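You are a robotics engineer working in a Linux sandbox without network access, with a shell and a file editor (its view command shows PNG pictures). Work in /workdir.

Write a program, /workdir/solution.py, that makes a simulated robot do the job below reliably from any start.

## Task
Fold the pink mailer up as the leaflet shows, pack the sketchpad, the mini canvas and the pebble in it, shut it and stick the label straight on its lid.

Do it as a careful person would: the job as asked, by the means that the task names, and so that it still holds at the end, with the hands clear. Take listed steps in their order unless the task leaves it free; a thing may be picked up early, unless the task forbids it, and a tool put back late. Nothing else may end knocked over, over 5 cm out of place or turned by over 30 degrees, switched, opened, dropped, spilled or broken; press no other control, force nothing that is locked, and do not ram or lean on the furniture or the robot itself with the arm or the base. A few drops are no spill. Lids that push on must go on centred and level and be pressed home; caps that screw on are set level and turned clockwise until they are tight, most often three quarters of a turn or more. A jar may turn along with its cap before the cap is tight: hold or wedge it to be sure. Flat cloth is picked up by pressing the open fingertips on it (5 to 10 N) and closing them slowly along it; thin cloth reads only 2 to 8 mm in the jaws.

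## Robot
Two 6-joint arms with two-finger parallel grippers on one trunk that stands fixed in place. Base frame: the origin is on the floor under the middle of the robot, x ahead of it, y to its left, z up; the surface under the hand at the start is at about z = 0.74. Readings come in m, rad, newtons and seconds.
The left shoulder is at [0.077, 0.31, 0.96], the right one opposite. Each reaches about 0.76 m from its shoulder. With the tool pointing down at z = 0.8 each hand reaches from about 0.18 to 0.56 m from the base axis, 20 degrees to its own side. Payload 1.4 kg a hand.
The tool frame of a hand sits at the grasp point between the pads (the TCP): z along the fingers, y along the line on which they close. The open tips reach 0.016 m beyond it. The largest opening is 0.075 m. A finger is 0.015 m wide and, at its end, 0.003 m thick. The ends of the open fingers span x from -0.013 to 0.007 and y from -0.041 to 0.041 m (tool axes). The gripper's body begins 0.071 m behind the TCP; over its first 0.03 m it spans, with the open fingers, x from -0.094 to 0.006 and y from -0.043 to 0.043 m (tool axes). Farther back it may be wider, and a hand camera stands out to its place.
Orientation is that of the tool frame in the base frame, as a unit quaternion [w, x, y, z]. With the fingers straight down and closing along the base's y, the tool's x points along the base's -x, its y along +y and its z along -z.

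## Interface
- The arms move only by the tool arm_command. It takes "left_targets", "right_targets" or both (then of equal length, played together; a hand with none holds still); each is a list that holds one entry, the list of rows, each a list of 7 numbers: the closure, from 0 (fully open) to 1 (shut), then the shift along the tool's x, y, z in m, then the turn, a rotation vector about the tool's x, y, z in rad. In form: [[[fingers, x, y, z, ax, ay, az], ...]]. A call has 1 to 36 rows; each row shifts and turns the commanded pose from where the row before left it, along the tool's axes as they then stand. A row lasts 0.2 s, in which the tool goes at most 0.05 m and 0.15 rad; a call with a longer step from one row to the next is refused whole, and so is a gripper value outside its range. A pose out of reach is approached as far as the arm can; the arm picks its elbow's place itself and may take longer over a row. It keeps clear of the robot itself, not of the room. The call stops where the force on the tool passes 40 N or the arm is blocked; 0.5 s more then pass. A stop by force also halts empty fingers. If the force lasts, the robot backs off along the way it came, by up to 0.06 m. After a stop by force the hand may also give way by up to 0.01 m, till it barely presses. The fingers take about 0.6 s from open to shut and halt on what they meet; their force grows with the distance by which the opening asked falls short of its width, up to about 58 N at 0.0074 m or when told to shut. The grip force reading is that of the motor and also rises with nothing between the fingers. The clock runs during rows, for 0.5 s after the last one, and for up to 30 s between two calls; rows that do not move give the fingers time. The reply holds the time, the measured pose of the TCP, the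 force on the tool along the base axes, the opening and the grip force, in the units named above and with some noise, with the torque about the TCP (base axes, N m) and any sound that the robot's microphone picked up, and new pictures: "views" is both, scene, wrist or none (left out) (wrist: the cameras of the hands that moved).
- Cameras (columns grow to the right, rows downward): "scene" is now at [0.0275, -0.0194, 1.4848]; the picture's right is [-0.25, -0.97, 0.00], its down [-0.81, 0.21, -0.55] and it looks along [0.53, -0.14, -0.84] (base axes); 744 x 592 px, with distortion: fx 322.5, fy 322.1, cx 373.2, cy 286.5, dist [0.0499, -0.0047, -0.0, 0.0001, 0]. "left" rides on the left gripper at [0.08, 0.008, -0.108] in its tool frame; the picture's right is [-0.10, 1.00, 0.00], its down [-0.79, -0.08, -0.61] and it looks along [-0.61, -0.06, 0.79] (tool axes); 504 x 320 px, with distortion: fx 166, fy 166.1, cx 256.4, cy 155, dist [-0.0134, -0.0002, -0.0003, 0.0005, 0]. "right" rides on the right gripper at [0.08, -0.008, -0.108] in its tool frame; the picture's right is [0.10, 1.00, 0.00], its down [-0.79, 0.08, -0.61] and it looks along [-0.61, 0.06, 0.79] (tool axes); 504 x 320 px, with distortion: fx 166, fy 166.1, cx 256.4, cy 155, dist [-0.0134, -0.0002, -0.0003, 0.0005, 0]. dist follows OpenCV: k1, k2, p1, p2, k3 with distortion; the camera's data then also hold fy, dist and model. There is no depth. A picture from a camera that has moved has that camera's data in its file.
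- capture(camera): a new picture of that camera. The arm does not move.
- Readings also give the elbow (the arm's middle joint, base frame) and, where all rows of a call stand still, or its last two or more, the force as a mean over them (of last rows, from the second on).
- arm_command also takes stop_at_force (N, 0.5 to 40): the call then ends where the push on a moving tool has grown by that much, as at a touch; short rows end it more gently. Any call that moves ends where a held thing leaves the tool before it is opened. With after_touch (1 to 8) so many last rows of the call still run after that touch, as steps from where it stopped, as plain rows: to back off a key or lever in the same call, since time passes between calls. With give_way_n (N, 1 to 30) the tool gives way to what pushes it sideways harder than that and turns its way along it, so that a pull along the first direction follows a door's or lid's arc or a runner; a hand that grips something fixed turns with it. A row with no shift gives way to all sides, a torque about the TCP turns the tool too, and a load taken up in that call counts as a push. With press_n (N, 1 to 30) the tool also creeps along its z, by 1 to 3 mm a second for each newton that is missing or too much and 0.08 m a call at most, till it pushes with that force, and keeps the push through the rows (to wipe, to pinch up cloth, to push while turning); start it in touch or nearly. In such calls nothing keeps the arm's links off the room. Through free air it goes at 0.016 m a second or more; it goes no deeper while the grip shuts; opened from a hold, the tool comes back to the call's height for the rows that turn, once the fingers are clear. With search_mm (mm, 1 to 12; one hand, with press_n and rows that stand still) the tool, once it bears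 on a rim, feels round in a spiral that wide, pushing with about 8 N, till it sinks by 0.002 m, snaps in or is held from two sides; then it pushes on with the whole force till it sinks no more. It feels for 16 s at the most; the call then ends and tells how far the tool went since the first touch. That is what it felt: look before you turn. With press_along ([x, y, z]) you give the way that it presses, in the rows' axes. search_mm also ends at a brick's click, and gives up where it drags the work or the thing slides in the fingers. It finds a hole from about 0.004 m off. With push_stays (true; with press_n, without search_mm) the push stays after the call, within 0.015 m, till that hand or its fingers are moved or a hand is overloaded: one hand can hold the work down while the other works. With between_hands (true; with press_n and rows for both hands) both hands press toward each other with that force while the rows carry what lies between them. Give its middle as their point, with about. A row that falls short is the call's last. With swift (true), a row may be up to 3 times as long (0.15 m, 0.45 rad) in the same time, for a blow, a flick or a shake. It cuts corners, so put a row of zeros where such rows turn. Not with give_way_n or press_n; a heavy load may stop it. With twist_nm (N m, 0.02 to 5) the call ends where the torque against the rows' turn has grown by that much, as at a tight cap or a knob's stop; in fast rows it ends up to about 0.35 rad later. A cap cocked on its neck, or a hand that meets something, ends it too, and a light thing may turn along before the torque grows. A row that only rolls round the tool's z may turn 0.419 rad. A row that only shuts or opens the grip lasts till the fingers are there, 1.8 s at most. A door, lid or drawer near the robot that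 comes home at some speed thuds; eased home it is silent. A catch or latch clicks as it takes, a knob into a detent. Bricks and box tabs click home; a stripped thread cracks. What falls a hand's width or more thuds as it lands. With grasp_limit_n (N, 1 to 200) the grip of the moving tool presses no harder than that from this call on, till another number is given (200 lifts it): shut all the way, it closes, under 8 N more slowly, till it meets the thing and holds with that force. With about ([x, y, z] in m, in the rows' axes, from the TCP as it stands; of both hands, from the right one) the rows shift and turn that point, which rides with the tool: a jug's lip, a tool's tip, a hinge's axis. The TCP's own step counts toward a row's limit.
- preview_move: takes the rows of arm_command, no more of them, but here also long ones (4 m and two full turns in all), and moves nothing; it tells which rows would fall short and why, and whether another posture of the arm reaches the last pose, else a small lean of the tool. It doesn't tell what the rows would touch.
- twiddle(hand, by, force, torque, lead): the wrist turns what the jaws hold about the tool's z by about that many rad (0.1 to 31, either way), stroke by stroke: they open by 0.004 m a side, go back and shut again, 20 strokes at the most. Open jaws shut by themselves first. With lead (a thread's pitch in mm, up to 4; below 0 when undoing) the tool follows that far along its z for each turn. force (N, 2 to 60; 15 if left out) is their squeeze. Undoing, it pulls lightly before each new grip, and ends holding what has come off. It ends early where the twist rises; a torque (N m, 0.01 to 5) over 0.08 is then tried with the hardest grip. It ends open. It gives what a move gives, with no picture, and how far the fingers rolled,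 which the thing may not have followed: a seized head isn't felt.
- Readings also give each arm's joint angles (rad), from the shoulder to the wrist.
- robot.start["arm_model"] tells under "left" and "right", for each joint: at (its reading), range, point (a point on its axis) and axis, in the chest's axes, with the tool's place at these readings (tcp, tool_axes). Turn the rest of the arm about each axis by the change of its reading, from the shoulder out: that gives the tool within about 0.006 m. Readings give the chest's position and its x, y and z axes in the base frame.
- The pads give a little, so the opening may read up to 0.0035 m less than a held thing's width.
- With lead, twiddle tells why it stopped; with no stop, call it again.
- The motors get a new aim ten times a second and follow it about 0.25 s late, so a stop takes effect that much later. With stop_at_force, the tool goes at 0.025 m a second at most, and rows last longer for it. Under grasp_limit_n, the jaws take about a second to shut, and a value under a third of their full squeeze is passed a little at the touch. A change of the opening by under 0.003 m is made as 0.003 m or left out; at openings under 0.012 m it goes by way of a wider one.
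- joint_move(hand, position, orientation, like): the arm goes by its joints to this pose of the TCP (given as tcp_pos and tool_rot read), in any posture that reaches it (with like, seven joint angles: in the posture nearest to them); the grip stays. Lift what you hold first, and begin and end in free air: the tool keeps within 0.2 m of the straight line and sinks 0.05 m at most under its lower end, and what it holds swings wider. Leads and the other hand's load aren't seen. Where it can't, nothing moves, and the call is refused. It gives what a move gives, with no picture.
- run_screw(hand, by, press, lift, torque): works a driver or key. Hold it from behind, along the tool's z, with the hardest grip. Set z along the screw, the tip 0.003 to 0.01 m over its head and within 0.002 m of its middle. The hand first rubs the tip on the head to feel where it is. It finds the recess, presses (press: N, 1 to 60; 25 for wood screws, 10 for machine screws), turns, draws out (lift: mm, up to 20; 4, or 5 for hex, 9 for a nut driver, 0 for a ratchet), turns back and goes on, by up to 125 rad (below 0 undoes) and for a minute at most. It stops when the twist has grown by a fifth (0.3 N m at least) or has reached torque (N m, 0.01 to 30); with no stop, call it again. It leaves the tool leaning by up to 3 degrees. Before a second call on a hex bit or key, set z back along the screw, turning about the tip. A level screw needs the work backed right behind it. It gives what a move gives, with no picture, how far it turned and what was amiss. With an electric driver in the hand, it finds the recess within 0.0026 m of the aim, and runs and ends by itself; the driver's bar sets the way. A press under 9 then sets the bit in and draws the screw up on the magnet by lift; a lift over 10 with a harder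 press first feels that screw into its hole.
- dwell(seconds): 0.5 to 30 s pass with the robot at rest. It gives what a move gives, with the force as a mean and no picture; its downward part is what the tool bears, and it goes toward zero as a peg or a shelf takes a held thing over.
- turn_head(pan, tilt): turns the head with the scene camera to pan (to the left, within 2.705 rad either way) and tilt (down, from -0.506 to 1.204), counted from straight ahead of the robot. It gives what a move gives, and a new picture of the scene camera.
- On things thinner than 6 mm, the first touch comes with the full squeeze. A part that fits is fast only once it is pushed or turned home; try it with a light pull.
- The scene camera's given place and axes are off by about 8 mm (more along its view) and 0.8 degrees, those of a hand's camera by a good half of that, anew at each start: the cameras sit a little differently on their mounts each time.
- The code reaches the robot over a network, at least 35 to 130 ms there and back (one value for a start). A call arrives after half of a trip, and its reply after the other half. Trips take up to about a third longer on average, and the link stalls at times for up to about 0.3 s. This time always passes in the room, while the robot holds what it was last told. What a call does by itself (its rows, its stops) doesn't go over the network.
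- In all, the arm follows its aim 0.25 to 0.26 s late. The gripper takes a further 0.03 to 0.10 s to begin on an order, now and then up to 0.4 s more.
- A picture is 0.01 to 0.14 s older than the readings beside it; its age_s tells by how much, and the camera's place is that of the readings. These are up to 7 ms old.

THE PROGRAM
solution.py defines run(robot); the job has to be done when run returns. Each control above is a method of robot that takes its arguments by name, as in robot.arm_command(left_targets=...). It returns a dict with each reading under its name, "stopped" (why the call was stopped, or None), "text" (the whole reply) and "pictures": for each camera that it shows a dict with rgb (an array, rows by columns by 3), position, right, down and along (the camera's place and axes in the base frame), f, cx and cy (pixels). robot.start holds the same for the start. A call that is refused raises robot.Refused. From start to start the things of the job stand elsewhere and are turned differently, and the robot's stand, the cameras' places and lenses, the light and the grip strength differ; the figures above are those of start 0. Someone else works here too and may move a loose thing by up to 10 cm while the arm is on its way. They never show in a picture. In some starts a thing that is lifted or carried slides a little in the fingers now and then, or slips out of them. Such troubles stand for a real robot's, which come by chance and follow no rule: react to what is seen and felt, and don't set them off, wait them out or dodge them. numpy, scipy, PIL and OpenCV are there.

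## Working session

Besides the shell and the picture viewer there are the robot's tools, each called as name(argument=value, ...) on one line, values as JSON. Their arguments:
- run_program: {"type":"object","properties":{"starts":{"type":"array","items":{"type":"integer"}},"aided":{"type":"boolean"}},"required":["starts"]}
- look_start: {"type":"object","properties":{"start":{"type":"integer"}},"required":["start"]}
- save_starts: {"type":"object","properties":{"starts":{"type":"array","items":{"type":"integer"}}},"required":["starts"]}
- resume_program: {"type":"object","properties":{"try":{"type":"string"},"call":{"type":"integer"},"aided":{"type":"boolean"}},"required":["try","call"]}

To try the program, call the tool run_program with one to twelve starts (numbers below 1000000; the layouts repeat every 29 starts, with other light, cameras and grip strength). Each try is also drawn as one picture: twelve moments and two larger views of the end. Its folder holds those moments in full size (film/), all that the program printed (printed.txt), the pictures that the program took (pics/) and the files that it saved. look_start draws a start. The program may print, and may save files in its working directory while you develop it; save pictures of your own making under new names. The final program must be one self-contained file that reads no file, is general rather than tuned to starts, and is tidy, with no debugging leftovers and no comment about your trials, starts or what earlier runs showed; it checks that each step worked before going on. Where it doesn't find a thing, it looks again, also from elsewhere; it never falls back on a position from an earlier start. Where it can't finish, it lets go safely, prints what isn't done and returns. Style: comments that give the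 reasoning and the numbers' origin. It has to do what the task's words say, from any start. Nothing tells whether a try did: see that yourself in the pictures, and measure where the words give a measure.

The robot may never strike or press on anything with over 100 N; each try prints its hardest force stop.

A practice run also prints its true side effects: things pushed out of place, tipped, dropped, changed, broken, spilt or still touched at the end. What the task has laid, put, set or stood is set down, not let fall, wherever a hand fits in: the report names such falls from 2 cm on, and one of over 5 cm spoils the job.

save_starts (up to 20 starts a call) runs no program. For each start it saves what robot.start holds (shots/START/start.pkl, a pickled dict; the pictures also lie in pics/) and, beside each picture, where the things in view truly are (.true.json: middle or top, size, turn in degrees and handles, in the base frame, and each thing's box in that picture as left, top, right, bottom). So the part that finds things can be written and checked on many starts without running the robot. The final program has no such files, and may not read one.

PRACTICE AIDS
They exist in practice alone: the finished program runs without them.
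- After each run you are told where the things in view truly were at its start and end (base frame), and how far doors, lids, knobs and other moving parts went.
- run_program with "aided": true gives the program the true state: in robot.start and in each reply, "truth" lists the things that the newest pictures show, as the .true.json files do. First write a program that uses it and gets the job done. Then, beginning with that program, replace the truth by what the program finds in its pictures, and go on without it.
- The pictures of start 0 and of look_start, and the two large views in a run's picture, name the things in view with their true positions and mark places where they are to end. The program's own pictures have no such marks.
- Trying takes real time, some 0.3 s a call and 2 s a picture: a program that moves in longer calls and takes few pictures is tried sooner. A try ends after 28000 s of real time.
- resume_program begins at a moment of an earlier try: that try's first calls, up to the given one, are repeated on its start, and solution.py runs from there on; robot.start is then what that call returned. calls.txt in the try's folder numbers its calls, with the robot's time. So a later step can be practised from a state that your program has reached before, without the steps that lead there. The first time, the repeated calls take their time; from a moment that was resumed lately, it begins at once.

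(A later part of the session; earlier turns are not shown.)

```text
truly, at the end (base frame, m): label middle [0.386, -0.115, 0.804], turned 77.0 degrees; folded white t-shirt middle [0.337, -0.72, 0.771], turned -89.0 degrees; folded teal t-shirt middle [0.347, -0.716, 0.75], turned -91.0 degrees; pink mailer right wall top middle [0.363, -0.185, 0.805], turned to 90.2 degrees (shut 90.0, open 0.0); pink mailer right outer wall middle [0.362, -0.188, 0.773], turned to 89.6 degrees (shut 90.0, open 0.0); pink mailer right inner wall middle [0.364, -0.181, 0.773], turned to 89.1 degrees (shut 90.0, open 0.0); label feeder middle [0.325, 0.133, 0.783], turned 83.0 degrees
truly, parts that move: pink mailer back wall turns from 90 (shut) to 0 (open) degrees: -0 at the start, -0.5 to 92.3 on the way, 90.9 at the end; pink mailer front wall turns from 90 (shut) to 0 (open) degrees: 0 at the start, -2.5 to 92.3 on the way, 89.3 at the end; pink mailer right outer wall turns from 90 (shut) to 0 (open) degrees: -0 at the start, -0.3 to 90.4 on the way, 89.6 at the end; pink mailer left outer wall turns from 90 (shut) to 0 (open) degrees: -0 at the start, -0.1 to 90.4 on the way, 89.6 at the end; pink mailer right back ear turns from 90 (shut) to 0 (open) degrees: 0 at the start, 0 to 167 on the way, 89.5 at the end; pink mailer right front ear turns from 90 (shut) to 0 (open) degrees: -0 at the start, -0 to 166.1 on the way, 89.5 at the end; pink mailer left back ear turns from 90 (shut) to 0 (open) degrees: 0 at the start, 0 to 167.6 on the way, 89.5 at the end; pink mailer left front ear turns from 90 (shut) to 0 (open) degrees: -0 at the start, -0 to 166.8 on the way, 89.5 at the end
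the label is 6 mm from its place and turned by 2 degrees
done

start 120: the program ran to its end; ended at 1288 s after 610 calls; force stops 0; side effects: none; picture: runs/092_start120/film.png
truly, at the start (base frame, m): pink mailer middle [0.463, -0.244, 0.741], turned -112.0 degrees; sketchpad middle [0.675, 0.225, 0.754], turned -151.0 degrees; pink mailer inside top [0.466, -0.245, 0.743], turned -112.0 degrees; mini canvas middle [0.626, 0.148, 0.754], turned 125.0 degrees; pebble middle [0.584, 0.217, 0.755], turned -59.0 degrees; label middle [0.494, 0.114, 0.821], turned 121.0 degrees; pink mailer front wall middle [0.379, -0.21, 0.741], turned to 0.0 degrees (shut 90.0, open 0.0); pink mailer left front ear middle [0.424, -0.102, 0.741], turned to -0.0 degrees (shut 90.0, open 0.0); pink mailer right front ear middle [0.336, -0.317, 0.741], turned to -0.0 degrees (shut 90.0, open 0.0); pink mailer left outer wall middle [0.51, -0.128, 0.741], turned to -0.0 degrees (shut 90.0, open 0.0); pink mailer left wall top middle [0.523, -0.096, 0.741], turned to 0.0 degrees (shut 90.0, open 0.0); label feeder middle [0.459, 0.093, 0.783], turned 121.0 degrees; pink mailer left inner wall middle [0.536, -0.064, 0.741], turned to 0.0 degrees (shut 90.0, open 0.0); pink mailer right outer wall middle [0.415, -0.359, 0.741], turned to -0.0 degrees (shut 90.0, open 0.0); pink mailer right wall top middle [0.402, -0.392, 0.741], turned to 0.0 degrees (shut 90.0, open 0.0); pink mailer back wall middle [0.547, -0.278, 0.741], turned to -0.0 degrees (shut 90.0, open 0.0)
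truly, at the end (base frame, m): label middle [0.418, -0.149, 0.804], turned 75.0 degrees; pink mailer right wall top middle [0.403, -0.216, 0.805], turned to 90.0 degrees (shut 90.0, open 0.0); pink mailer right outer wall middle [0.402, -0.22, 0.773], turned to 89.6 degrees (shut 90.0, open 0.0); pink mailer right inner wall middle [0.404, -0.213, 0.774], turned to 89.3 degrees (shut 90.0, open 0.0); folded white t-shirt middle [0.487, -0.719, 0.771], turned -89.0 degrees; folded teal t-shirt middle [0.497, -0.715, 0.75], turned -91.0 degrees; pink mailer lid middle [0.425, -0.129, 0.802], turned to 91.5 degrees (shut 90.0, open 0.0); pink mailer front wall middle [0.367, -0.114, 0.773], turned to 89.3 degrees (shut 90.0, open 0.0)
truly, parts that move: pink mailer front wall turns from 90 (shut) to 0 (open) degrees: 0 at the start, -0.3 to 91.2 on the way, 89.3 at the end; pink mailer left front ear turns from 90 (shut) to 0 (open) degrees: -0 at the start, -0 to 165.9 on the way, 89.5 at the end; pink mailer right front ear turns from 90 (shut) to 0 (open) degrees: -0 at the start, -0 to 167.4 on the way, 89.5 at the end; pink mailer left outer wall turns from 90 (shut) to 0 (open) degrees: -0 at the start, -0.3 to 90.4 on the way, 89.6 at the end; pink mailer left wall top turns from 90 (shut) to 0 (open) degrees: 0 at the start, -0.6 to 99.5 on the way, 87.2 at the end; pink mailer left inner wall turns from 90 (shut) to 0 (open) degrees: 0 at the start, -0.5 to 110 on the way, 92.2 at the end; pink mailer right outer wall turns from 90 (shut) to 0 (open) degrees: -0 at the start, -0.1 to 90.2 on the way, 89.6 at the end; pink mailer right wall top turns from 90 (shut) to 0 (open) degrees: 0 at the start, -0.4 to 98.8 on the way, 90 at the end
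locking the left side: no room to roll side: other things
locking the left side: no room to roll side: other things
the label is 2 mm from its place and turned by -0 degrees
done

start 121: the program ran to its end; ended at 1021 s after 501 calls; force stops 0; side effects: none; picture: runs/092_start121/film.png
truly, at the start (base frame, m): pink mailer middle [0.395, -0.132, 0.741], turned -70.0 degrees; sketchpad middle [0.414, 0.235, 0.754], turned -14.0 degrees; pink mailer inside top [0.399, -0.13, 0.743], turned -70.0 degrees; mini canvas middle [0.503, 0.257, 0.754], turned -98.0 degrees; pebble middle [0.486, 0.179, 0.755], turned 78.0 degrees; label middle [0.622, 0.191, 0.821], turned -102.0 degrees; pink mailer left front ear middle [0.272, -0.053, 0.741], turned to -0.0 degrees (shut 90.0, open 0.0); pink mailer front wall middle [0.311, -0.163, 0.741], turned to 0.0 degrees (shut 90.0, open 0.0); pink mailer left outer wall middle [0.352, -0.014, 0.741], turned to -0.0 degrees (shut 90.0, open 0.0); pink mailer left wall top middle [0.341, 0.018, 0.741], turned to 0.0 degrees (shut 90.0, open 0.0); pink mailer left inner wall middle [0.329, 0.051, 0.741], turned to 0.0 degrees (shut 90.0, open 0.0); pink mailer left back ear middle [0.439, 0.008, 0.741], turned to 0.0 degrees (shut 90.0, open 0.0); small grey board middle [0.553, 0.205, 0.743], turned -102.0 degrees; pink mailer right front ear middle [0.352, -0.271, 0.741], turned to -0.0 degrees (shut 90.0, open 0.0); pink mailer back wall middle [0.481, -0.101, 0.741], turned to -0.0 degrees (shut 90.0, open 0.0); pink mailer right outer wall middle [0.438, -0.249, 0.741], turned to -0.0 degrees (shut 90.0, open 0.0)
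truly, at the end (base frame, m): label middle [0.373, -0.122, 0.804], turned -111.0 degrees; folded white t-shirt middle [0.437, -0.67, 0.771], turned -89.0 degrees; folded teal t-shirt middle [0.447, -0.666, 0.75], turned -91.0 degrees; pink mailer right wall top middle [0.353, -0.185, 0.805], turned to 88.7 degrees (shut 90.0, open 0.0); pink mailer right outer wall middle [0.352, -0.188, 0.773], turned to 89.6 degrees (shut 90.0, open 0.0); pink mailer right inner wall middle [0.354, -0.182, 0.774], turned to 90.6 degrees (shut 90.0, open 0.0)
truly, parts that move: pink mailer left front ear turns from 90 (shut) to 0 (open) degrees: -0 at the start, -0 to 166.9 on the way, 89.5 at the end; pink mailer front wall turns from 90 (shut) to 0 (open) degrees: 0 at the start, -0.1 to 92.3 on the way, 89.3 at the end; pink mailer left outer wall turns from 90 (shut) to 0 (open) degrees: -0 at the start, -0.1 to 90.4 on the way, 89.6 at the end; pink mailer left wall top turns from 90 (shut) to 0 (open) degrees: 0 at the start, -0.4 to 98.8 on the way, 89.2 at the end; pink mailer left inner wall turns from 90 (shut) to 0 (open) degrees: 0 at the start, 0 to 109.5 on the way, 90.1 at the end; pink mailer left back ear turns from 90 (shut) to 0 (open) degrees: 0 at the start, 0 to 169.6 on the way, 89.5 at the end; pink mailer right front ear turns from 90 (shut) to 0 (open) degrees: -0 at the start, -0 to 166.1 on the way, 89.5 at the end; pink mailer back wall turns from 90 (shut) to 0 (open) degrees: -0 at the start, -0.3 to 92.3 on the way, 90.8 at the end
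packing the sketchpad: stopped in row 4 (left hand): the held thing left the tool; the commanded pose is now the measured one
packing the mini canvas: stopped in row 4 (left hand): the held thing left the tool; the commanded pose is now the measured one
  letting go: stopped in row 1 (left hand): the held thing left the tool; the commanded pose is now the measured one
the label is 6 mm from its place and turned by 1 degrees
done

start 122: the program ran to its end; ended at 1033 s after 486 calls; force stops 0; side effects: none; picture: runs/092_start122/film.png
truly, at the start (base frame, m): pink mailer middle [0.437, -0.241, 0.741], turned -72.0 degrees; sketchpad middle [0.674, 0.281, 0.754], turned -147.0 degrees; pink mailer inside top [0.441, -0.24, 0.743], turned -72.0 degrees; mini canvas middle [0.629, 0.201, 0.754], turned 129.0 degrees; pebble middle [0.583, 0.266, 0.755], turned -55.0 degrees; label middle [0.499, 0.158, 0.821], turned 125.0 degrees; pink mailer left front ear middle [0.317, -0.158, 0.741], turned to -0.0 degrees (shut 90.0, open 0.0); pink mailer left outer wall middle [0.399, -0.122, 0.741], turned to -0.0 degrees (shut 90.0, open 0.0); pink mailer left wall top middle [0.388, -0.089, 0.741], turned to 0.0 degrees (shut 90.0, open 0.0); pink mailer left inner wall middle [0.378, -0.057, 0.741], turned to 0.0 degrees (shut 90.0, open 0.0); pink mailer front wall middle [0.351, -0.269, 0.741], turned to 0.0 degrees (shut 90.0, open 0.0); pink mailer left back ear middle [0.486, -0.103, 0.741], turned to 0.0 degrees (shut 90.0, open 0.0); pink mailer back wall middle [0.524, -0.213, 0.741], turned to -0.0 degrees (shut 90.0, open 0.0); pink mailer right front ear middle [0.388, -0.379, 0.741], turned to -0.0 degrees (shut 90.0, open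 0.0); pink mailer left lid wing middle [0.576, -0.086, 0.741], turned to 0.0 degrees (shut 90.0, open 0.0); pink mailer right outer wall middle [0.476, -0.36, 0.741], turned to -0.0 degrees (shut 90.0, open 0.0)
truly, at the end (base frame, m): label middle [0.377, -0.111, 0.804], turned 75.0 degrees; folded white t-shirt middle [0.437, -0.67, 0.771], turned -89.0 degrees; folded teal t-shirt middle [0.447, -0.665, 0.75], turned -91.0 degrees; pink mailer right wall top middle [0.362, -0.179, 0.805], turned to 89.0 degrees (shut 90.0, open 0.0); pink mailer right outer wall middle [0.361, -0.182, 0.773], turned to 89.6 degrees (shut 90.0, open 0.0); pink mailer right inner wall middle [0.363, -0.175, 0.774], turned to 90.4 degrees (shut 90.0, open 0.0)
truly, parts that move: pink mailer left front ear turns from 90 (shut) to 0 (open) degrees: -0 at the start, -0 to 167.3 on the way, 89.5 at the end; pink mailer left outer wall turns from 90 (shut) to 0 (open) degrees: -0 at the start, -0.1 to 90.4 on the way, 89.6 at the end; pink mailer left wall top turns from 90 (shut) to 0 (open) degrees: 0 at the start, -0.7 to 98.9 on the way, 87.3 at the end; pink mailer left inner wall turns from 90 (shut) to 0 (open) degrees: 0 at the start, 0 to 109.8 on the way, 92 at the end; pink mailer front wall turns from 90 (shut) to 0 (open) degrees: 0 at the start, -0.3 to 92.3 on the way, 89.3 at the end; pink mailer left back ear turns from 90 (shut) to 0 (open) degrees: 0 at the start, 0 to 167.9 on the way, 89.5 at the end; pink mailer back wall turns from 90 (shut) to 0 (open) degrees: -0 at the start, -0.2 to 92.3 on the way, 90.8 at the end; pink mailer right front ear turns from 90 (shut) to 0 (open) degrees: -0 at the start, -0 to 163.4 on the way, 89.5 at the end
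the label is 2 mm from its place and turned by 1 degrees
done

start 123: the program ran to its end; ended at 920 s after 432 calls; force stops 0; side effects: none; picture: runs/092_start123/film.png
truly, at the start (base frame, m): pink mailer middle [0.429, -0.146, 0.741], turned -77.0 degrees; sketchpad middle [0.447, 0.382, 0.754], turned -40.0 degrees; pink mailer inside top [0.433, -0.145, 0.743], turned -77.0 degrees; mini canvas middle [0.537, 0.363, 0.754], turned -124.0 degrees; pebble middle [0.487, 0.3, 0.755], turned 52.0 degrees; label middle [0.614, 0.251, 0.821], turned -128.0 degrees; pink mailer left front ear middle [0.316, -0.053, 0.741], turned to -0.0 degrees (shut 90.0, open 0.0); pink mailer left wall top middle [0.394, 0.01, 0.741], turned to 0.0 degrees (shut 90.0, open 0.0); pink mailer left outer wall middle [0.401, -0.024, 0.741], turned to -0.0 degrees (shut 90.0, open 0.0); pink mailer left inner wall middle [0.386, 0.043, 0.741], turned to 0.0 degrees (shut 90.0, open 0.0); pink mailer front wall middle [0.341, -0.166, 0.741], turned to 0.0 degrees (shut 90.0, open 0.0); pink mailer left back ear middle [0.49, -0.013, 0.741], turned to 0.0 degrees (shut 90.0, open 0.0); small grey board middle [0.559, 0.294, 0.743], turned -128.0 degrees; pink mailer back wall middle [0.518, -0.126, 0.741], turned to -0.0 degrees (shut 90.0, open 0.0); pink mailer right front ear middle [0.368, -0.279, 0.741], turned to -0.0 degrees (shut 90.0, open 0.0); pink mailer right outer wall middle [0.457, -0.268, 0.741], turned to -0.0 degrees (shut 90.0, open 0.0)
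truly, at the end (base frame, m): label middle [0.376, -0.118, 0.804], turned -112.0 degrees; folded white t-shirt middle [0.437, -0.57, 0.771], turned -89.0 degrees; folded teal t-shirt middle [0.447, -0.565, 0.75], turned -91.0 degrees; pink mailer right wall top middle [0.347, -0.18, 0.805], turned to 88.4 degrees (shut 90.0, open 0.0); pink mailer right outer wall middle [0.346, -0.183, 0.773], turned to 89.6 degrees (shut 90.0, open 0.0); pink mailer right inner wall middle [0.349, -0.177, 0.774], turned to 91.0 degrees (shut 90.0, open 0.0)
truly, parts that move: pink mailer left front ear turns from 90 (shut) to 0 (open) degrees: -0 at the start, -0 to 166.9 on the way, 89.5 at the end; pink mailer left wall top turns from 90 (shut) to 0 (open) degrees: 0 at the start, -0.6 to 103.8 on the way, 89.9 at the end; pink mailer left outer wall turns from 90 (shut) to 0 (open) degrees: -0 at the start, -0.1 to 90.4 on the way, 89.6 at the end; pink mailer left inner wall turns from 90 (shut) to 0 (open) degrees: 0 at the start, 0 to 107.4 on the way, 89.5 at the end; pink mailer front wall turns from 90 (shut) to 0 (open) degrees: 0 at the start, -0.1 to 92.3 on the way, 89.4 at the end; pink mailer left back ear turns from 90 (shut) to 0 (open) degrees: 0 at the start, 0 to 167.3 on the way, 89.5 at the end; pink mailer back wall turns from 90 (shut) to 0 (open) degrees: -0 at the start, -0.2 to 92.3 on the way, 90.8 at the end; pink mailer right front ear turns from 90 (shut) to 0 (open) degrees: -0 at the start, -0 to 165.9 on the way, 89.5 at the end
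the label is 4 mm from its place and turned by 2 degrees
done

start 124: the program ran to its end; ended at 956 s after 464 calls; force stops 0; side effects: none; picture: runs/092_start124/film.png
truly, at the start (base frame, m): pink mailer middle [0.437, -0.142, 0.741], turned -110.0 degrees; sketchpad middle [0.415, 0.313, 0.754], turned -21.0 degrees; pink mailer inside top [0.441, -0.144, 0.743], turned -110.0 degrees; mini canvas middle [0.505, 0.324, 0.754], turned -105.0 degrees; pebble middle [0.479, 0.248, 0.755], turned 71.0 degrees; label middle [0.616, 0.243, 0.821], turned -109.0 degrees; pink mailer front wall middle [0.353, -0.111, 0.741], turned to 0.0 degrees (shut 90.0, open 0.0); pink mailer left front ear middle [0.394, -0.002, 0.741], turned to -0.0 degrees (shut 90.0, open 0.0); pink mailer right front ear middle [0.313, -0.22, 0.741], turned to -0.0 degrees (shut 90.0, open 0.0); pink mailer left outer wall middle [0.48, -0.025, 0.741], turned to -0.0 degrees (shut 90.0, open 0.0); pink mailer right outer wall middle [0.394, -0.259, 0.741], turned to -0.0 degrees (shut 90.0, open 0.0); pink mailer left wall top middle [0.493, 0.008, 0.741], turned to 0.0 degrees (shut 90.0, open 0.0); pink mailer right wall top middle [0.382, -0.292, 0.741], turned to 0.0 degrees (shut 90.0, open 0.0); pink mailer back wall middle [0.522, -0.174, 0.741], turned to -0.0 degrees (shut 90.0, open 0.0); pink mailer left inner wall middle [0.504, 0.04, 0.741], turned to 0.0 degrees (shut 90.0, open 0.0); pink mailer right inner wall middle [0.37, -0.324, 0.741], turned to 0.0 degrees (shut 90.0, open 0.0)
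truly, at the end (base frame, m): label middle [0.4, -0.129, 0.804], turned -107.0 degrees; folded white t-shirt middle [0.437, -0.62, 0.771], turned -89.0 degrees; folded teal t-shirt middle [0.447, -0.615, 0.75], turned -91.0 degrees; pink mailer right wall top middle [0.381, -0.195, 0.804], turned to 91.1 degrees (shut 90.0, open 0.0); pink mailer right outer wall middle [0.38, -0.198, 0.773], turned to 89.6 degrees (shut 90.0, open 0.0); pink mailer right inner wall middle [0.382, -0.191, 0.773], turned to 88.2 degrees (shut 90.0, open 0.0)
truly, parts that move: pink mailer front wall turns from 90 (shut) to 0 (open) degrees: 0 at the start, 0 to 89.7 on the way, 89.3 at the end; pink mailer left front ear turns from 90 (shut) to 0 (open) degrees: -0 at the start, -0 to 166.8 on the way, 89.5 at the end; pink mailer right front ear turns from 90 (shut) to 0 (open) degrees: -0 at the start, -0 to 165.7 on the way, 89.5 at the end; pink mailer left outer wall turns from 90 (shut) to 0 (open) degrees: -0 at the start, -0.1 to 90.4 on the way, 89.6 at the end; pink mailer right outer wall turns from 90 (shut) to 0 (open) degrees: -0 at the start, -0.1 to 90 on the way, 89.6 at the end; pink mailer left wall top turns from 90 (shut) to 0 (open) degrees: 0 at the start, -0.6 to 99 on the way, 87.4 at the end; pink mailer right wall top turns from 90 (shut) to 0 (open) degrees: 0 at the start, -0.6 to 98.2 on the way, 91.1 at the end; pink mailer back wall turns from 90 (shut) to 0 (open) degrees: -0 at the start, -0.3 to 92.3 on the way, 90.8 at the end
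the label is 2 mm from its place and turned by 0 degrees
done

start 125: the program ran to its end; ended at 811 s after 385 calls; force stops 2, the hardest at 40 N; side effects: none; picture: runs/092_start125/film.png
truly, at the start (base frame, m): pink mailer middle [0.468, -0.22, 0.741], turned -129.0 degrees; sketchpad middle [0.395, 0.165, 0.754], turned -13.0 degrees; pink mailer inside top [0.471, -0.222, 0.743], turned -129.0 degrees; mini canvas middle [0.484, 0.188, 0.754], turned -97.0 degrees; pebble middle [0.468, 0.11, 0.755], turned 79.0 degrees; label middle [0.604, 0.124, 0.821], turned -101.0 degrees; pink mailer front wall middle [0.398, -0.163, 0.741], turned to 0.0 degrees (shut 90.0, open 0.0); pink mailer right front ear middle [0.326, -0.253, 0.741], turned to -0.0 degrees (shut 90.0, open 0.0); pink mailer right outer wall middle [0.389, -0.317, 0.741], turned to -0.0 degrees (shut 90.0, open 0.0); pink mailer left front ear middle [0.473, -0.074, 0.741], turned to -0.0 degrees (shut 90.0, open 0.0); pink mailer right wall top middle [0.367, -0.344, 0.741], turned to 0.0 degrees (shut 90.0, open 0.0); pink mailer right inner wall middle [0.345, -0.37, 0.741], turned to 0.0 degrees (shut 90.0, open 0.0); pink mailer left outer wall middle [0.547, -0.123, 0.741], turned to -0.0 degrees (shut 90.0, open 0.0); pink mailer right back ear middle [0.464, -0.366, 0.741], turned to 0.0 degrees (shut 90.0, open 0.0); pink mailer back wall middle [0.539, -0.277, 0.741], turned to -0.0 degrees (shut 90.0, open 0.0); pink mailer left wall top middle [0.569, -0.096, 0.741], turned to 0.0 degrees (shut 90.0, open 0.0)
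truly, at the end (base frame, m): pink mailer middle [0.431, -0.133, 0.741], turned -97.0 degrees; sketchpad middle [0.395, 0.165, 0.754], turned -13.0 degrees; pink mailer inside top [0.435, -0.134, 0.743], turned -97.0 degrees; mini canvas middle [0.484, 0.188, 0.754], turned -97.0 degrees; pebble middle [0.468, 0.11, 0.755], turned 79.0 degrees; label middle [0.604, 0.124, 0.821], turned -101.0 degrees; pink mailer right inner wall middle [0.408, -0.32, 0.767], turned to 24.4 degrees (shut 90.0, open 0.0); folded white t-shirt middle [0.437, -0.67, 0.771], turned -89.0 degrees; pink mailer right wall top middle [0.411, -0.292, 0.748], turned to 5.4 degrees (shut 90.0, open 0.0); folded teal t-shirt middle [0.447, -0.666, 0.75], turned -91.0 degrees; pink mailer right front ear middle [0.383, -0.227, 0.773], turned to 70.5 degrees (shut 90.0, open 0.0); pink mailer right lid wing middle [0.483, -0.246, 0.862], turned to -1.2 degrees (shut 90.0, open 0.0); pink mailer right outer wall middle [0.416, -0.257, 0.744], turned to 5.3 degrees (shut 90.0, open 0.0); pink mailer right back ear middle [0.453, -0.228, 0.773], turned to 87.1 degrees (shut 90.0, open 0.0); pink mailer tuck flap middle [0.5, -0.142, 0.947], turned to -0.9 degrees (shut 90.0, open 0.0); pink mailer front wall middle [0.37, -0.126, 0.773], turned to 86.2 degrees (shut 90.0, open 0.0)
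truly, parts that move: pink mailer front wall turns from 90 (shut) to 0 (open) degrees: 0 at the start, -0.2 to 92.3 on the way, 86.2 at the end; pink mailer right front ear turns from 90 (shut) to 0 (open) degrees: -0 at the start, -0 to 90.7 on the way, 70.5 at the end; pink mailer right outer wall turns from 90 (shut) to 0 (open) degrees: -0 at the start, -0.1 to 5.3 on the way, 5.3 at the end; pink mailer left front ear turns from 90 (shut) to 0 (open) degrees: -0 at the start, -0 to 156.3 on the way, 89.5 at the end; pink mailer right wall top turns from 90 (shut) to 0 (open) degrees: 0 at the start, -1.4 to 6.2 on the way, 5.4 at the end; pink mailer right inner wall turns from 90 (shut) to 0 (open) degrees: 0 at the start, 0 to 45.5 on the way, 24.4 at the end; pink mailer left outer wall turns from 90 (shut) to 0 (open) degrees: -0 at the start, -0.2 to 90.4 on the way, 89.5 at the end; pink mailer right back ear turns from 90 (shut) to 0 (open) degrees: 0 at the start, 0 to 168.2 on the way, 87.1 at the end
creasing the blank: stopped in row 11 (right hand): the force on the tool passed its limit at 40 N (the readings are from after the stop); the commanded pose is now the measured one
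  letting go: out of reach
looking round: out of reach
  letting go: out of reach
  letting go: out of reach
looking round: out of reach
  letting go: out of reach
  letting go: out of reach
looking round: out of reach
  letting go: out of reach
  letting go: out of reach
looking round: out of reach
looking round: out of reach
looking round: out of reach
creasing the left flap: stopped in row 16 (left hand): the force on the tool passed its limit at 40 N (the readings are from after the stop); the commanded pose is now the measured one
not done: stuck at locking the right side

start 126: the program ran to its end; ended at 1058 s after 509 calls; force stops 0; side effects: none; picture: runs/092_start126/film.png
truly, at the start (base frame, m): pink mailer middle [0.373, -0.215, 0.741], turned -151.0 degrees; sketchpad middle [0.59, 0.32, 0.754], turned -100.0 degrees; pink mailer inside top [0.375, -0.219, 0.743], turned -151.0 degrees; mini canvas middle [0.619, 0.233, 0.754], turned 176.0 degrees; pebble middle [0.539, 0.244, 0.755], turned -8.0 degrees; label middle [0.562, 0.109, 0.821], turned 172.0 degrees; pink mailer front wall middle [0.329, -0.136, 0.741], turned to 0.0 degrees (shut 90.0, open 0.0); pink mailer right front ear middle [0.228, -0.193, 0.741], turned to -0.0 degrees (shut 90.0, open 0.0); pink mailer left front ear middle [0.431, -0.081, 0.741], turned to -0.0 degrees (shut 90.0, open 0.0); pink mailer right outer wall middle [0.264, -0.276, 0.741], turned to -0.0 degrees (shut 90.0, open 0.0); pink mailer right wall top middle [0.233, -0.293, 0.741], turned to -0.0 degrees (shut 90.0, open 0.0); pink mailer right inner wall middle [0.203, -0.309, 0.741], turned to -0.0 degrees (shut 90.0, open 0.0); pink mailer left outer wall middle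 [0.482, -0.154, 0.741], turned to -0.0 degrees (shut 90.0, open 0.0); pink mailer left wall top middle [0.513, -0.137, 0.741], turned to 0.0 degrees (shut 90.0, open 0.0); pink mailer back wall middle [0.417, -0.294, 0.741], turned to -0.0 degrees (shut 90.0, open 0.0); pink mailer right back ear middle [0.315, -0.349, 0.741], turned to 0.0 degrees (shut 90.0, open 0.0)
truly, at the end (base frame, m): label middle [0.4, -0.112, 0.804], turned 77.0 degrees; folded white t-shirt middle [0.387, -0.67, 0.771], turned -89.0 degrees; folded teal t-shirt middle [0.397, -0.666, 0.75], turned -91.0 degrees; pink mailer right wall top middle [0.386, -0.18, 0.805], turned to 87.8 degrees (shut 90.0, open 0.0); pink mailer right outer wall middle [0.386, -0.183, 0.773], turned to 89.6 degrees (shut 90.0, open 0.0); pink mailer right inner wall middle [0.387, -0.176, 0.774], turned to 91.5 degrees (shut 90.0, open 0.0)
truly, parts that move: pink mailer front wall turns from 90 (shut) to 0 (open) degrees: 0 at the start, -0.1 to 92.3 on the way, 89.4 at the end; pink mailer right front ear turns from 90 (shut) to 0 (open) degrees: -0 at the start, -0 to 168.2 on the way, 89.5 at the end; pink mailer left front ear turns from 90 (shut) to 0 (open) degrees: -0 at the start, -0 to 168.1 on the way, 89.5 at the end; pink mailer right outer wall turns from 90 (shut) to 0 (open) degrees: -0 at the start, -0.3 to 90.2 on the way, 89.6 at the end; pink mailer right wall top turns from 90 (shut) to 0 (open) degrees: -0 at the start, -0.4 to 99.1 on the way, 87.8 at the end; pink mailer right inner wall turns from 90 (shut) to 0 (open) degrees: -0 at the start, -0 to 109.1 on the way, 91.5 at the end; pink mailer left outer wall turns from 90 (shut) to 0 (open) degrees: -0 at the start, -0.2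 to 90.4 on the way, 89.6 at the end; pink mailer left wall top turns from 90 (shut) to 0 (open) degrees: 0 at the start, -0.5 to 112 on the way, 89.8 at the end
the label is 2 mm from its place and turned by 1 degrees
done

start 127: the program ran to its end; ended at 980 s after 466 calls; force stops 0; side effects: none; picture: runs/092_start127/film.png
truly, at the start (base frame, m): pink mailer middle [0.417, -0.184, 0.741], turned -61.0 degrees; sketchpad middle [0.384, 0.134, 0.754], turned -7.0 degrees; pink mailer inside top [0.421, -0.182, 0.743], turned -61.0 degrees; mini canvas middle [0.469, 0.167, 0.754], turned -91.0 degrees; pebble middle [0.463, 0.087, 0.755], turned 85.0 degrees; label middle [0.596, 0.116, 0.821], turned -95.0 degrees; pink mailer left front ear middle [0.283, -0.125, 0.741], turned to -0.0 degrees (shut 90.0, open 0.0); pink mailer left wall top middle [0.34, -0.044, 0.741], turned to 0.0 degrees (shut 90.0, open 0.0); pink mailer left inner wall middle [0.324, -0.014, 0.741], turned to 0.0 degrees (shut 90.0, open 0.0); pink mailer left outer wall middle [0.357, -0.074, 0.741], turned to -0.0 degrees (shut 90.0, open 0.0); pink mailer front wall middle [0.338, -0.227, 0.741], turned to 0.0 degrees (shut 90.0, open 0.0); pink mailer left back ear middle [0.439, -0.039, 0.741], turned to 0.0 degrees (shut 90.0, open 0.0); small grey board middle [0.526, 0.122, 0.743], turned -95.0 degrees; pink mailer left lid wing middle [0.524, -0.005, 0.741], turned to 0.0 degrees (shut 90.0, open 0.0); pink mailer back wall middle [0.497, -0.14, 0.741], turned to -0.0 degrees (shut 90.0, open 0.0); pink mailer right front ear middle [0.395, -0.329, 0.741], turned to -0.0 degrees (shut 90.0, open 0.0)
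truly, at the end (base frame, m): label middle [0.387, -0.128, 0.804], turned -105.0 degrees; folded white t-shirt middle [0.437, -0.67, 0.771], turned -89.0 degrees; folded teal t-shirt middle [0.447, -0.665, 0.75], turned -91.0 degrees; pink mailer right wall top middle [0.369, -0.195, 0.805], turned to 90.4 degrees (shut 90.0, open 0.0); pink mailer right outer wall middle [0.369, -0.199, 0.773], turned to 89.6 degrees (shut 90.0, open 0.0); pink mailer right inner wall middle [0.37, -0.192, 0.773], turned to 89.0 degrees (shut 90.0, open 0.0)
truly, parts that move: pink mailer left front ear turns from 90 (shut) to 0 (open) degrees: -0 at the start, -0 to 164.9 on the way, 89.5 at the end; pink mailer left wall top turns from 90 (shut) to 0 (open) degrees: 0 at the start, -0.3 to 108.1 on the way, 87.9 at the end; pink mailer left inner wall turns from 90 (shut) to 0 (open) degrees: 0 at the start, 0 to 109.3 on the way, 91.4 at the end; pink mailer left outer wall turns from 90 (shut) to 0 (open) degrees: -0 at the start, -0.1 to 90.4 on the way, 89.6 at the end; pink mailer front wall turns from 90 (shut) to 0 (open) degrees: 0 at the start, 0 to 92.3 on the way, 89.4 at the end; pink mailer left back ear turns from 90 (shut) to 0 (open) degrees: 0 at the start, 0 to 168.5 on the way, 89.5 at the end; pink mailer left lid wing turns from 90 (shut) to 0 (open) degrees: 0 at the start, -0.6 to 172 on the way, 89.1 at the end; pink mailer back wall turns from 90 (shut) to 0 (open) degrees: -0 at the start, -0.5 to 92.3 on the way, 90.8 at the end
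the label is 2 mm from its place and turned by 1 degrees
done
```

```bash
cd /workdir; ls runs/092_start125 ; sed -n '20,75p' runs/092_start125/calls.txt | cut -c1-210
```

```text
calls.txt
film
film.png
pics
printed.txt
solution.py
20 58.7 s capture
21 61.3 s arm_command
22 61.4 s capture
23 64.9 s arm_command
24 66.3 s arm_command
25 69.5 s arm_command
26 72.7 s arm_command
27 75.9 s arm_command
28 78.8 s arm_command
29 81.8 s arm_command
30 85.2 s arm_command
31 88.3 s arm_command
32 91.4 s arm_command
33 94.6 s arm_command
34 99.0 s arm_command
35 102.0 s arm_command
36 106.6 s arm_command
37 110.3 s arm_command
38 110.4 s capture
39 115.5 s arm_command
40 115.6 s capture
41 119.1 s arm_command
42 120.5 s arm_command
43 123.8 s arm_command
44 126.8 s arm_command
45 130.1 s arm_command
46 133.2 s arm_command
47 135.7 s arm_command
48 136.9 s arm_command
49 138.6 s arm_command
50 139.9 s arm_command
51 141.1 s arm_command
52 142.4 s arm_command
53 143.7 s arm_command
54 144.9 s arm_command
55 146.6 s arm_command
56 147.9 s arm_command
57 149.1 s arm_command
58 150.4 s arm_command
59 152.3 s arm_command
60 154.8 s arm_command
61 157.9 s arm_command
62 158.8 s joint_move
63 160.1 s turn_head
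64 167.0 s arm_command
65 167.8 s joint_move
66 167.9 s capture
67 168.3 s capture
68 172.6 s arm_command
69 172.7 s capture
70 174.8 s arm_command
71 175.6 s arm_command
72 177.4 s arm_command
73 179.1 s arm_command
74 179.2 s capture
75 180.3 s arm_command
```

View /workdir/runs/092_start125/film.png

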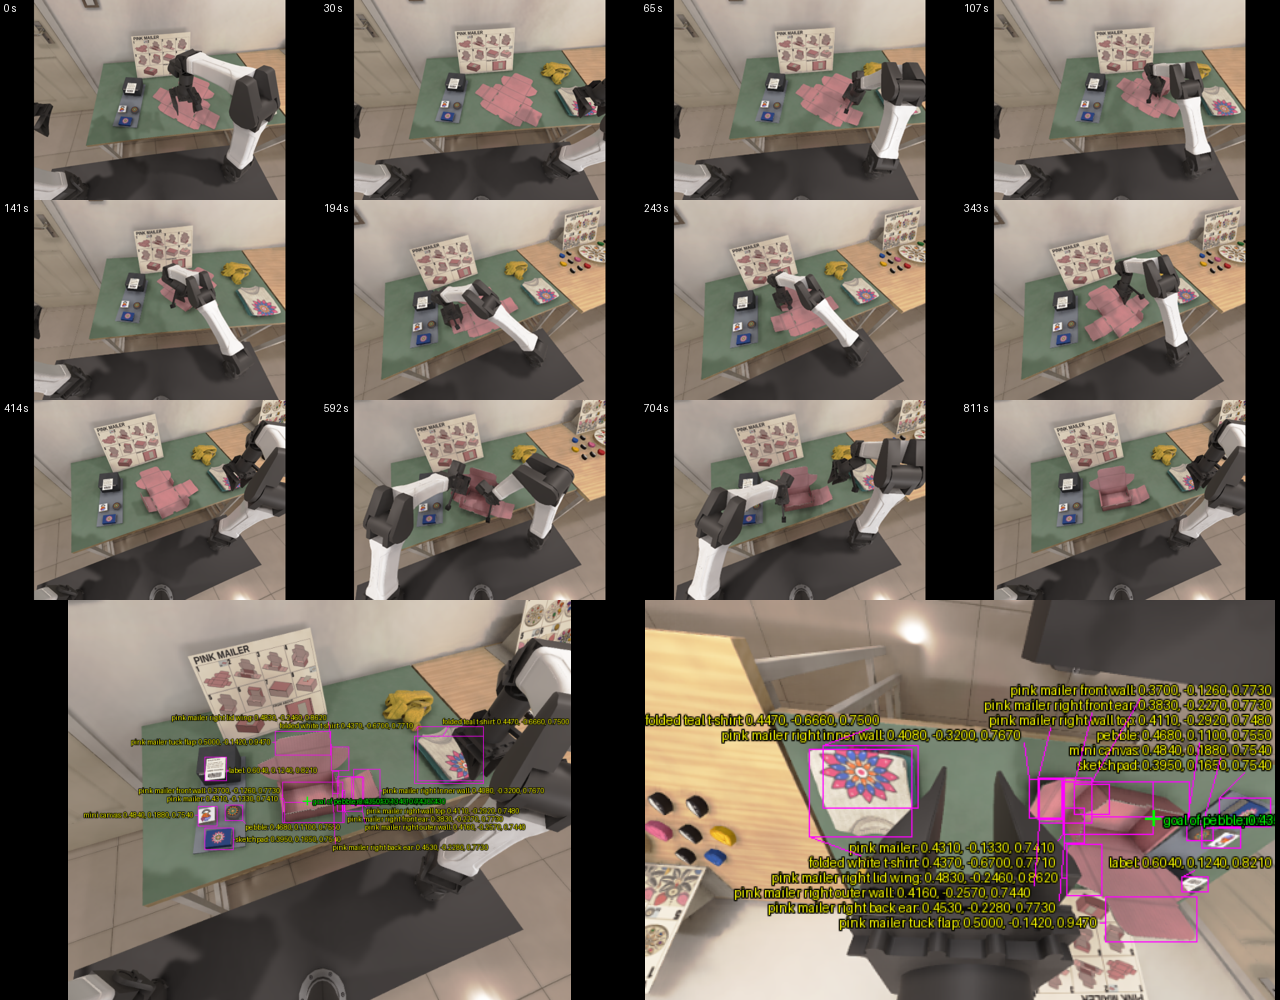

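View /workdir/runs/092_start121/film.png

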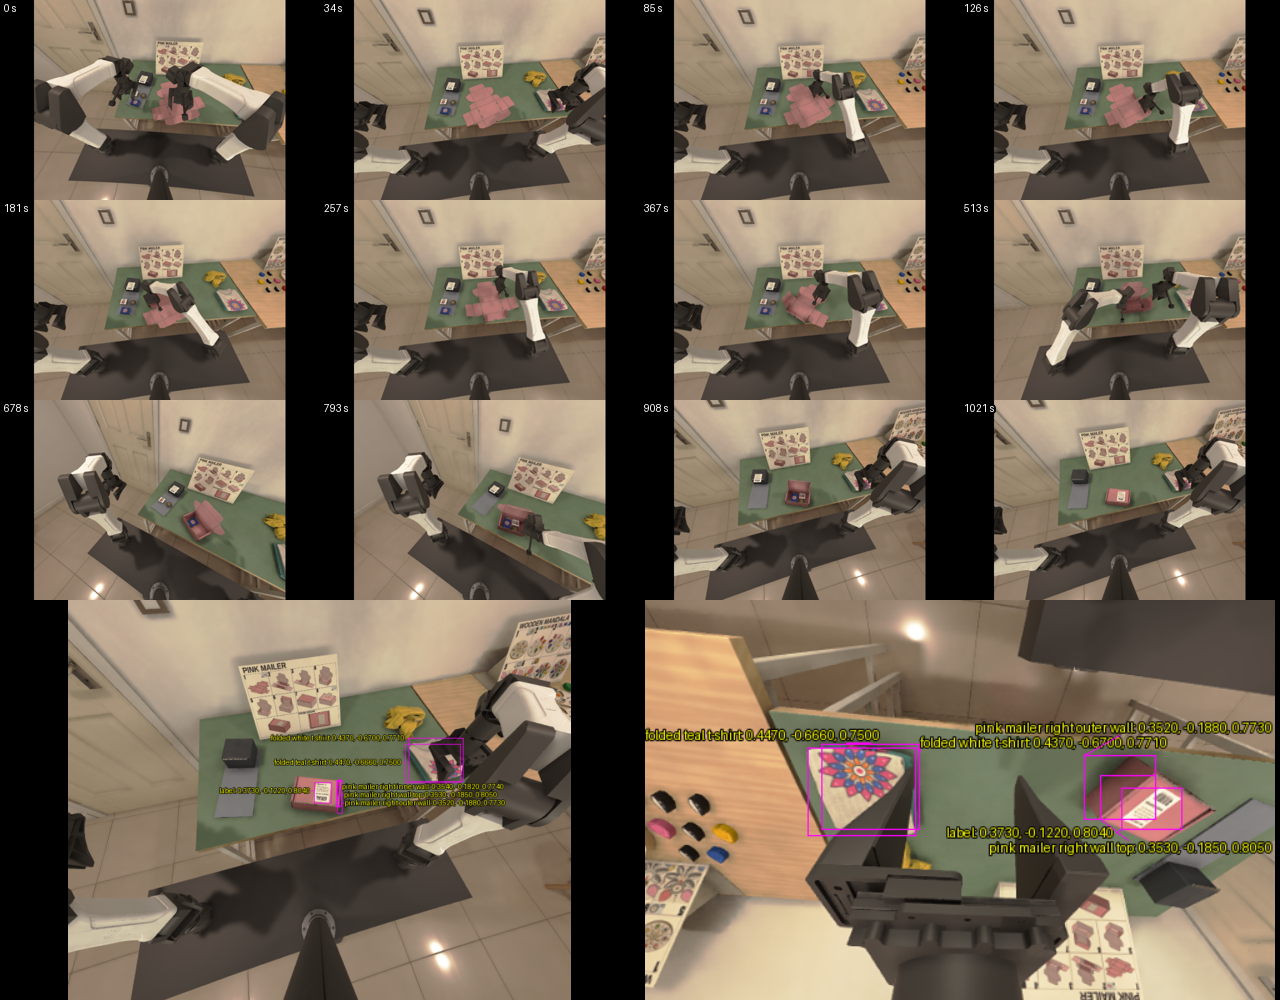

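```bash
cd /workdir && sed -n '1,175p' src/fold.py
```

```text
# ------------------------------------------------------------------------------------------- creasing the flat blank
#
# Every crease springs back, so each flap is first bent well past the angle at which it is needed. Flat card offers
# nothing to grip: a hand stands astride the crease, one fingertip pressing the panel beside it and the other on the
# table beyond the flap, closes till it holds the flap by its edge, and rolls over the first fingertip.

EAR_LENGTH, INNER_LENGTH = .0557, .062


def astride(G, s, X, Y, pitch):
    """Makes waypoints for a hand astride the crease at (s X, Y): the inner fingertip u beyond it, the hand leaning inwards.

    The push acts at the inner fingertip, or with share 0 between the two.
    """
    def W(u, lean, gap, up=0, force=0, share=1, **pace):
        # A leaning finger touches with a corner, which lifts the middle of its end.
        Z = CARD + .003 * sin(max(lean, 0)) + .008 * abs(sin(pitch)) * cos(lean) + up
        w = way(G.box.frame, [s * (X + u), Y, Z], FRONT, (-s * lean, pitch), (-s, 0, 0), gap, push=downward(force), **pace)
        across = np.array([0, (share - 1) * w.at[1], 0])
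        w.tip, w.at = w.tip @ pose(p=across), w.at + across
        return w

    G.need(G.desk.margin(apply(G.box.frame, [s * (X + .07), Y, 0])), .008, .025, "the table's edge")
    return W


def unhand(G, arm, W, lean):
    G.move(arm, W(-.004, lean - 5, OPEN, force=10), W(-.004, 15, OPEN, force=4), W(-.009, 0, OPEN, .008))


def first_stroke(G, arm, W, size, lean):
    """Lifts a flat flap. The jaws close by position, since friction at the pressed tips would stall a light grip."""
    u = (size - OPEN) / 2 - .001
    G.move(arm, W(u, -4, OPEN, .015), W(u, -4, OPEN, speed=.04), W(u, -4, OPEN, force=16, share=0),
           W(-.004, -4, size + .004, force=18, share=.4, grip=size - .001, speed=.03, wait=2), squeeze=HARD)
    G.move(arm, W(-.003, -3, size + .002, force=20, grip=0, wait=2), squeeze=10)
    held = size if G.rehearsing else arm.opening
    G.move(arm, W(-.003, 8, held, force=20, grip=0, turn=.25), W(-.003, lean, held - .004, force=15, grip=0, turn=.5))
    unhand(G, arm, W, lean)


def lift_flap(G, arm, s, pitch):
    """Bends an inner side wall up a little, so that a finger can get under the side flap later."""
    # Between ears that stand, the gripper's body only fits if the fingers are near the front.
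    W = astride(G, s, .1631, -.035 * (max(G.box.angle[ear(t, s)] for t in WALL) > 30), pitch)
    G.jump(arm, W(-.007, 0, OPEN, .075, wait=1))
    look(G, arm, loose={('inner', s): 3})
    G.box.expect({('inner', s): 6}, {('inner', s): 18})
    first_stroke(G, arm, W, INNER_LENGTH, 47)
    G.move(arm, W(-.009, 0, OPEN, .075, wait=1))
    check(G, arm, .006)
    return bool(G.box.angle['inner', s] > 6)


def raise_ear(G, arm, s, t, pitch):
    """Strokes an ear up till it slides between the pads, and then presses it down on its wall.

    Only that leaves it upright. An ear that leans out would come down on the side flap and press its set out.
    """
    name, W = ear(t, s), astride(G, s, .09, t * .085, pitch)

    def over(angle, force, share):
        # The inner fingertip stays on the wall beyond the ear's end, while the outer one pushes the ear 40 mm up.
        u, Z = polar(.04, angle) + polar(.002, angle - 90) + (.059, -CARD / 2)
        return W(-.059, math.degrees(math.atan2(Z, u)), math.hypot(u, Z), force=force, share=share, speed=.08, turn=.45)

    G.jump(arm, W(-.009, 0, OPEN, .075, wait=1))
    look(G, arm, loose={name: 5})
    start = G.box.angle[name]
    G.box.expect({name: 8}, {name: 88}, {name: 70}, {name: 45}, {name: 25})
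    if start < 10:
        first_stroke(G, arm, W, EAR_LENGTH, 58)
    elif start < 62:
        G.move(arm, W(-.009, 0, OPEN, .012))
    for stroke in range(0 if start >= 62 else 1 if G.rehearsing else 4):
        G.move(arm, W(-.009, 0, OPEN, speed=.04), W(-.009, 0, OPEN, force=20),
               W(-.009, 0, .008 if stroke else .056, force=20, grip=0, speed=.03, wait=3), squeeze=9)
        held = .045 if G.rehearsing else arm.opening
        G.move(arm, W(-.009, 0, held, force=20, grip=0),
               W(-.006 if held > .02 else -.01, 58, max(CARD, held - .006), force=16, grip=0, turn=.55))
        by_its_faces = arm.opening < .01
        unhand(G, arm, W, 58)
        if by_its_faces:
            break
    G.move(arm, W(-.045, 0, OPEN, .012), W(-.059, 8, OPEN, .008), W(-.059, 8, OPEN, speed=.04), W(-.059, 14, OPEN, force=12),
           *[over(angle, 14 + 5 * u, .5 * u) for u, angle in zip(np.linspace(0, 1, 6), np.linspace(92, 170, 6))], squeeze=HARD)
    G.say('flat', arm)  #dev
    G.move(arm, over(150, 12, .2), over(120, 10, 0), W(-.059, 22, OPEN, force=6), W(-.059, 12, OPEN), W(-.048, 0, OPEN, .02),
           W(-.045, 0, OPEN, .075, wait=1))
    check(G, arm, .008)
    return bool(G.box.angle[name] > 10)


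def flat_jobs(box):
    """What is left to do on the flat blank: (step, its arguments after the arm), the side flaps first."""
    if max(box.angle['front'], box.angle['back']) > 12:
        return []
    flaps = [(lift_flap, (s,)) for s in (1, -1) if box.angle['inner', s] < 11 and not hooked(box, s)]
    return flaps + [(raise_ear, (s, t)) for s in (1, -1) for t in (1, -1) if box.angle[ear(t, s)] < 79]


def flat_job(G, step, where, pitches=PITCHES):
    G.do(step, [(arm, *where, pitch) for arm in G.arms[::-1] for pitch in pitches])


def crease_blank(G):
    """Does one of these jobs: where the blank lies, if there is room for it, or else after moving the blank."""
    # A hand that leans far may find no grip, so after a stroke in vain every other one is made with less of a lean.
    misses = len(G.failed['lift_flap'] + G.failed['raise_ear'])
    jobs = [(*job, PITCHES[:5] if misses % 2 else PITCHES) for job in flat_jobs(G.box)]
    for job in jobs:
        if G.ease_of(flat_job, *job, floor=.6):
            return flat_job(G, *job)
    if max(G.box.angle[ear(t, s)] for t in WALL for s in WALL) > 55:
        return arrange(G, (.41, -.22, -90), lambda G: flat_job(G, *jobs[0]))
    G.do(flat_job, [job for job in flat_jobs(G.box) if job[0] is raise_ear])


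# ------------------------------------------------------------------------------------------------------ the side flaps

def creased(box, s):
    return box.angle['top', s] > 28


def hooked(box, s):
    return box.angle['outer', s] > 32 or box.angle['top', s] + box.angle['inner', s] > 42


def on_outer(outer, r=.0632, off=0):
    """The point r up an outer wall that is raised by so many degrees, and off it outwards, in the terms of at_side."""
    return [0, CARD / 2] + r * np.array([-cos(outer), sin(outer)]) - off * np.array([sin(outer), cos(outer)])


def flap_end(box, s):
    """How far inwards of the outer wall's crease the inner wall ends."""
    outer, top, inner = np.cumsum([box.angle[part, s] for part in ('outer', 'top', 'inner')])
    return -.0632 * cos(outer) - .0068 * cos(top) - INNER_LENGTH * cos(inner)


def hold_base(G, arm, X, Y, lean):
    def W(up, **pace):
        return way(G.box.frame, [X, Y, .004 + up], FRONT, lean, gap=0, **pace)

    G.jump(arm, W(.09))
    G.move(arm, W(.012, speed=.1), W(0, speed=.04), W(0, push=downward(16)))
    arm.let_go = lambda: G.move(arm, W(.005), W(.09))


def hook_flap(G, arm, s, first, last):
    """Gets a finger under the side flap's lifted edge and swings the flap up past upright; it then rests at 44 degrees.

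    The hand's lean outwards and its pitch go from the first pair to the last.
    """
    def W(u, Z, share, **pace):
        lean, pitch = np.add(first, share * np.subtract(last, first))
        return way(G.box.frame, [s * (.0931 + u), 0, Z + .008 * abs(sin(pitch))], FRONT, (s * lean, pitch), (s, 0, 0), .035, **pace)

    G.jump(arm, W(.15, .075, 0, wait=1))
    look(G, arm, loose={('inner', s): 4, ('outer', s): 3})
    G.box.expect({('outer', s): 7, ('inner', s): 4}, {('outer', s): 43}, {('outer', s): 22})
    arc = [W(*polar(.108, a) + (0, CARD / 2), a / 108, push=(-2 * s * sin(a), 0, 2 * cos(a)), speed=.1) for a in range(12, 109, 12)]
    G.move(arm, W(.146, .015, 0), W(.143, .008, 0, speed=.05), W(.11, .008, 0, speed=.06), *arc,
           W(.02, .115, 1, speed=.1), W(.06, .13, .75), W(.11, .14, .4, wait=1))
    check(G, arm)


def crease_top(G, arm, s, pitch, lean):
    """Breaks the crease at the top of an outer wall. It is the stiffer of the two there and would stay straight in the roll.

    The jaws slide down over the inner wall and grip right up to that crease, so that a turn of the hand bends it alone.
    """
    W, flap = at_side(G.box, s, -.03, pitch), (('outer', s), ('top', s), ('inner', s))
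```

```bash
cd /workdir && sed -n '/^def lock_right/,$p' src/fold.py; grep -n "^def hooked" -A4 src/*.py | cut -c1-170;  grep -n "^def creased" -A4 src/*.py | cut -c1-170; sed -n '/^def hook_flap/,/^def crease_top/p' src/fold.py | head -50
```

```text
def lock_right(G):
    if not hooked(G.box, 1):
        G.do(hook_flap, [(G.right, 1, (40, pitch), (27, pitch)) for pitch in (-16, -8, -24, 0)])
    if hooked(G.box, 1) and not creased(G.box, 1):
        crease_side(G, 1, [G.right])
    if creased(G.box, 1):
        G.do(roll_side, [(G.right, 1, pitch, *leans) for leans in ROLL_LEANS for pitch in (-22, -30, -15)])
src/fold.py:127:def hooked(box, s):
src/fold.py-128-    return box.angle['outer', s] > 32 or box.angle['top', s] + box.angle['inner', s] > 42
src/fold.py-129-
src/fold.py-130-
src/fold.py-131-def on_outer(outer, r=.0632, off=0):
src/fold.py:123:def creased(box, s):
src/fold.py-124-    return box.angle['top', s] > 28
src/fold.py-125-
src/fold.py-126-
src/fold.py-127-def hooked(box, s):
def hook_flap(G, arm, s, first, last):
    """Gets a finger under the side flap's lifted edge and swings the flap up past upright; it then rests at 44 degrees.

    The hand's lean outwards and its pitch go from the first pair to the last.
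    """
    def W(u, Z, share, **pace):
        lean, pitch = np.add(first, share * np.subtract(last, first))
        return way(G.box.frame, [s * (.0931 + u), 0, Z + .008 * abs(sin(pitch))], FRONT, (s * lean, pitch), (s, 0, 0), .035, **pace)

    G.jump(arm, W(.15, .075, 0, wait=1))
    look(G, arm, loose={('inner', s): 4, ('outer', s): 3})
    G.box.expect({('outer', s): 7, ('inner', s): 4}, {('outer', s): 43}, {('outer', s): 22})
    arc = [W(*polar(.108, a) + (0, CARD / 2), a / 108, push=(-2 * s * sin(a), 0, 2 * cos(a)), speed=.1) for a in range(12, 109, 12)]
    G.move(arm, W(.146, .015, 0), W(.143, .008, 0, speed=.05), W(.11, .008, 0, speed=.06), *arc,
           W(.02, .115, 1, speed=.1), W(.06, .13, .75), W(.11, .14, .4, wait=1))
    check(G, arm)


def crease_top(G, arm, s, pitch, lean):
```

```bash
cd /workdir && ls runs/092_start125/pics/*.png | head -32 | xargs -n1 basename | tr '\n' ' '; sed -n '/^def check/,/^def /p' src/sight.py | head -32; sed -n '/    def expect/,/^    def /p' src/model.py | head -14;  sed -n '/^def find_mailer/,/^def /p' src/*.py | head -40
```

```text
000_left.png 000_right.png 000_scene.png 006_scene.png 009_left.png 013_right.png 016_scene.png 019_right.png 027_right.png 029_right.png 052_right.png 055_right.png 083_scene.png 086_right.png 087_right.png 090_right.png 095_right.png 097_right.png 103_right.png 105_right.png 112_right.png 115_right.png 123_right.png 126_right.png 141_right.png 143_right.png 166_right.png 168_right.png 173_right.png 180_left.png 183_left.png 189_right.png def check(G, arm, slide=.004):
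    """Looks how the last move has left the creases; a rehearsal takes it that they are as they should be."""
    box = G.box
    box.bend(box.guesses[0])
    look(G, arm, slide, box.loose, box.guesses)
    box.expect({})
    def expect(self, loose, *guesses):
        """Notes which angles the coming move puts in doubt, and how it may leave them: as it should, or otherwise."""
        self.loose, self.guesses = loose, [*guesses, {name: self.angle[name] for name in loose}]

    def points(self, frame=None):
def find_mailer(G, turn):
    """Finds the mailer with the head camera, the arms aside; if it doesn't show, the head looks elsewhere."""
    for arm in G.arms:
        G.park(arm)
    if FAKE: return fake_survey(G)  #dev
    for towards in (G.box.place, (.45, -.35), (.45, .05), (.3, -.15)):
        picture = take_picture(G, None, towards)
        if sight(G, None, .001, G.box.loose, locate(G, picture[0], turn)[:6], picture):
            return
    raise Trouble('the mailer is not to be seen')


def survey(G):
```

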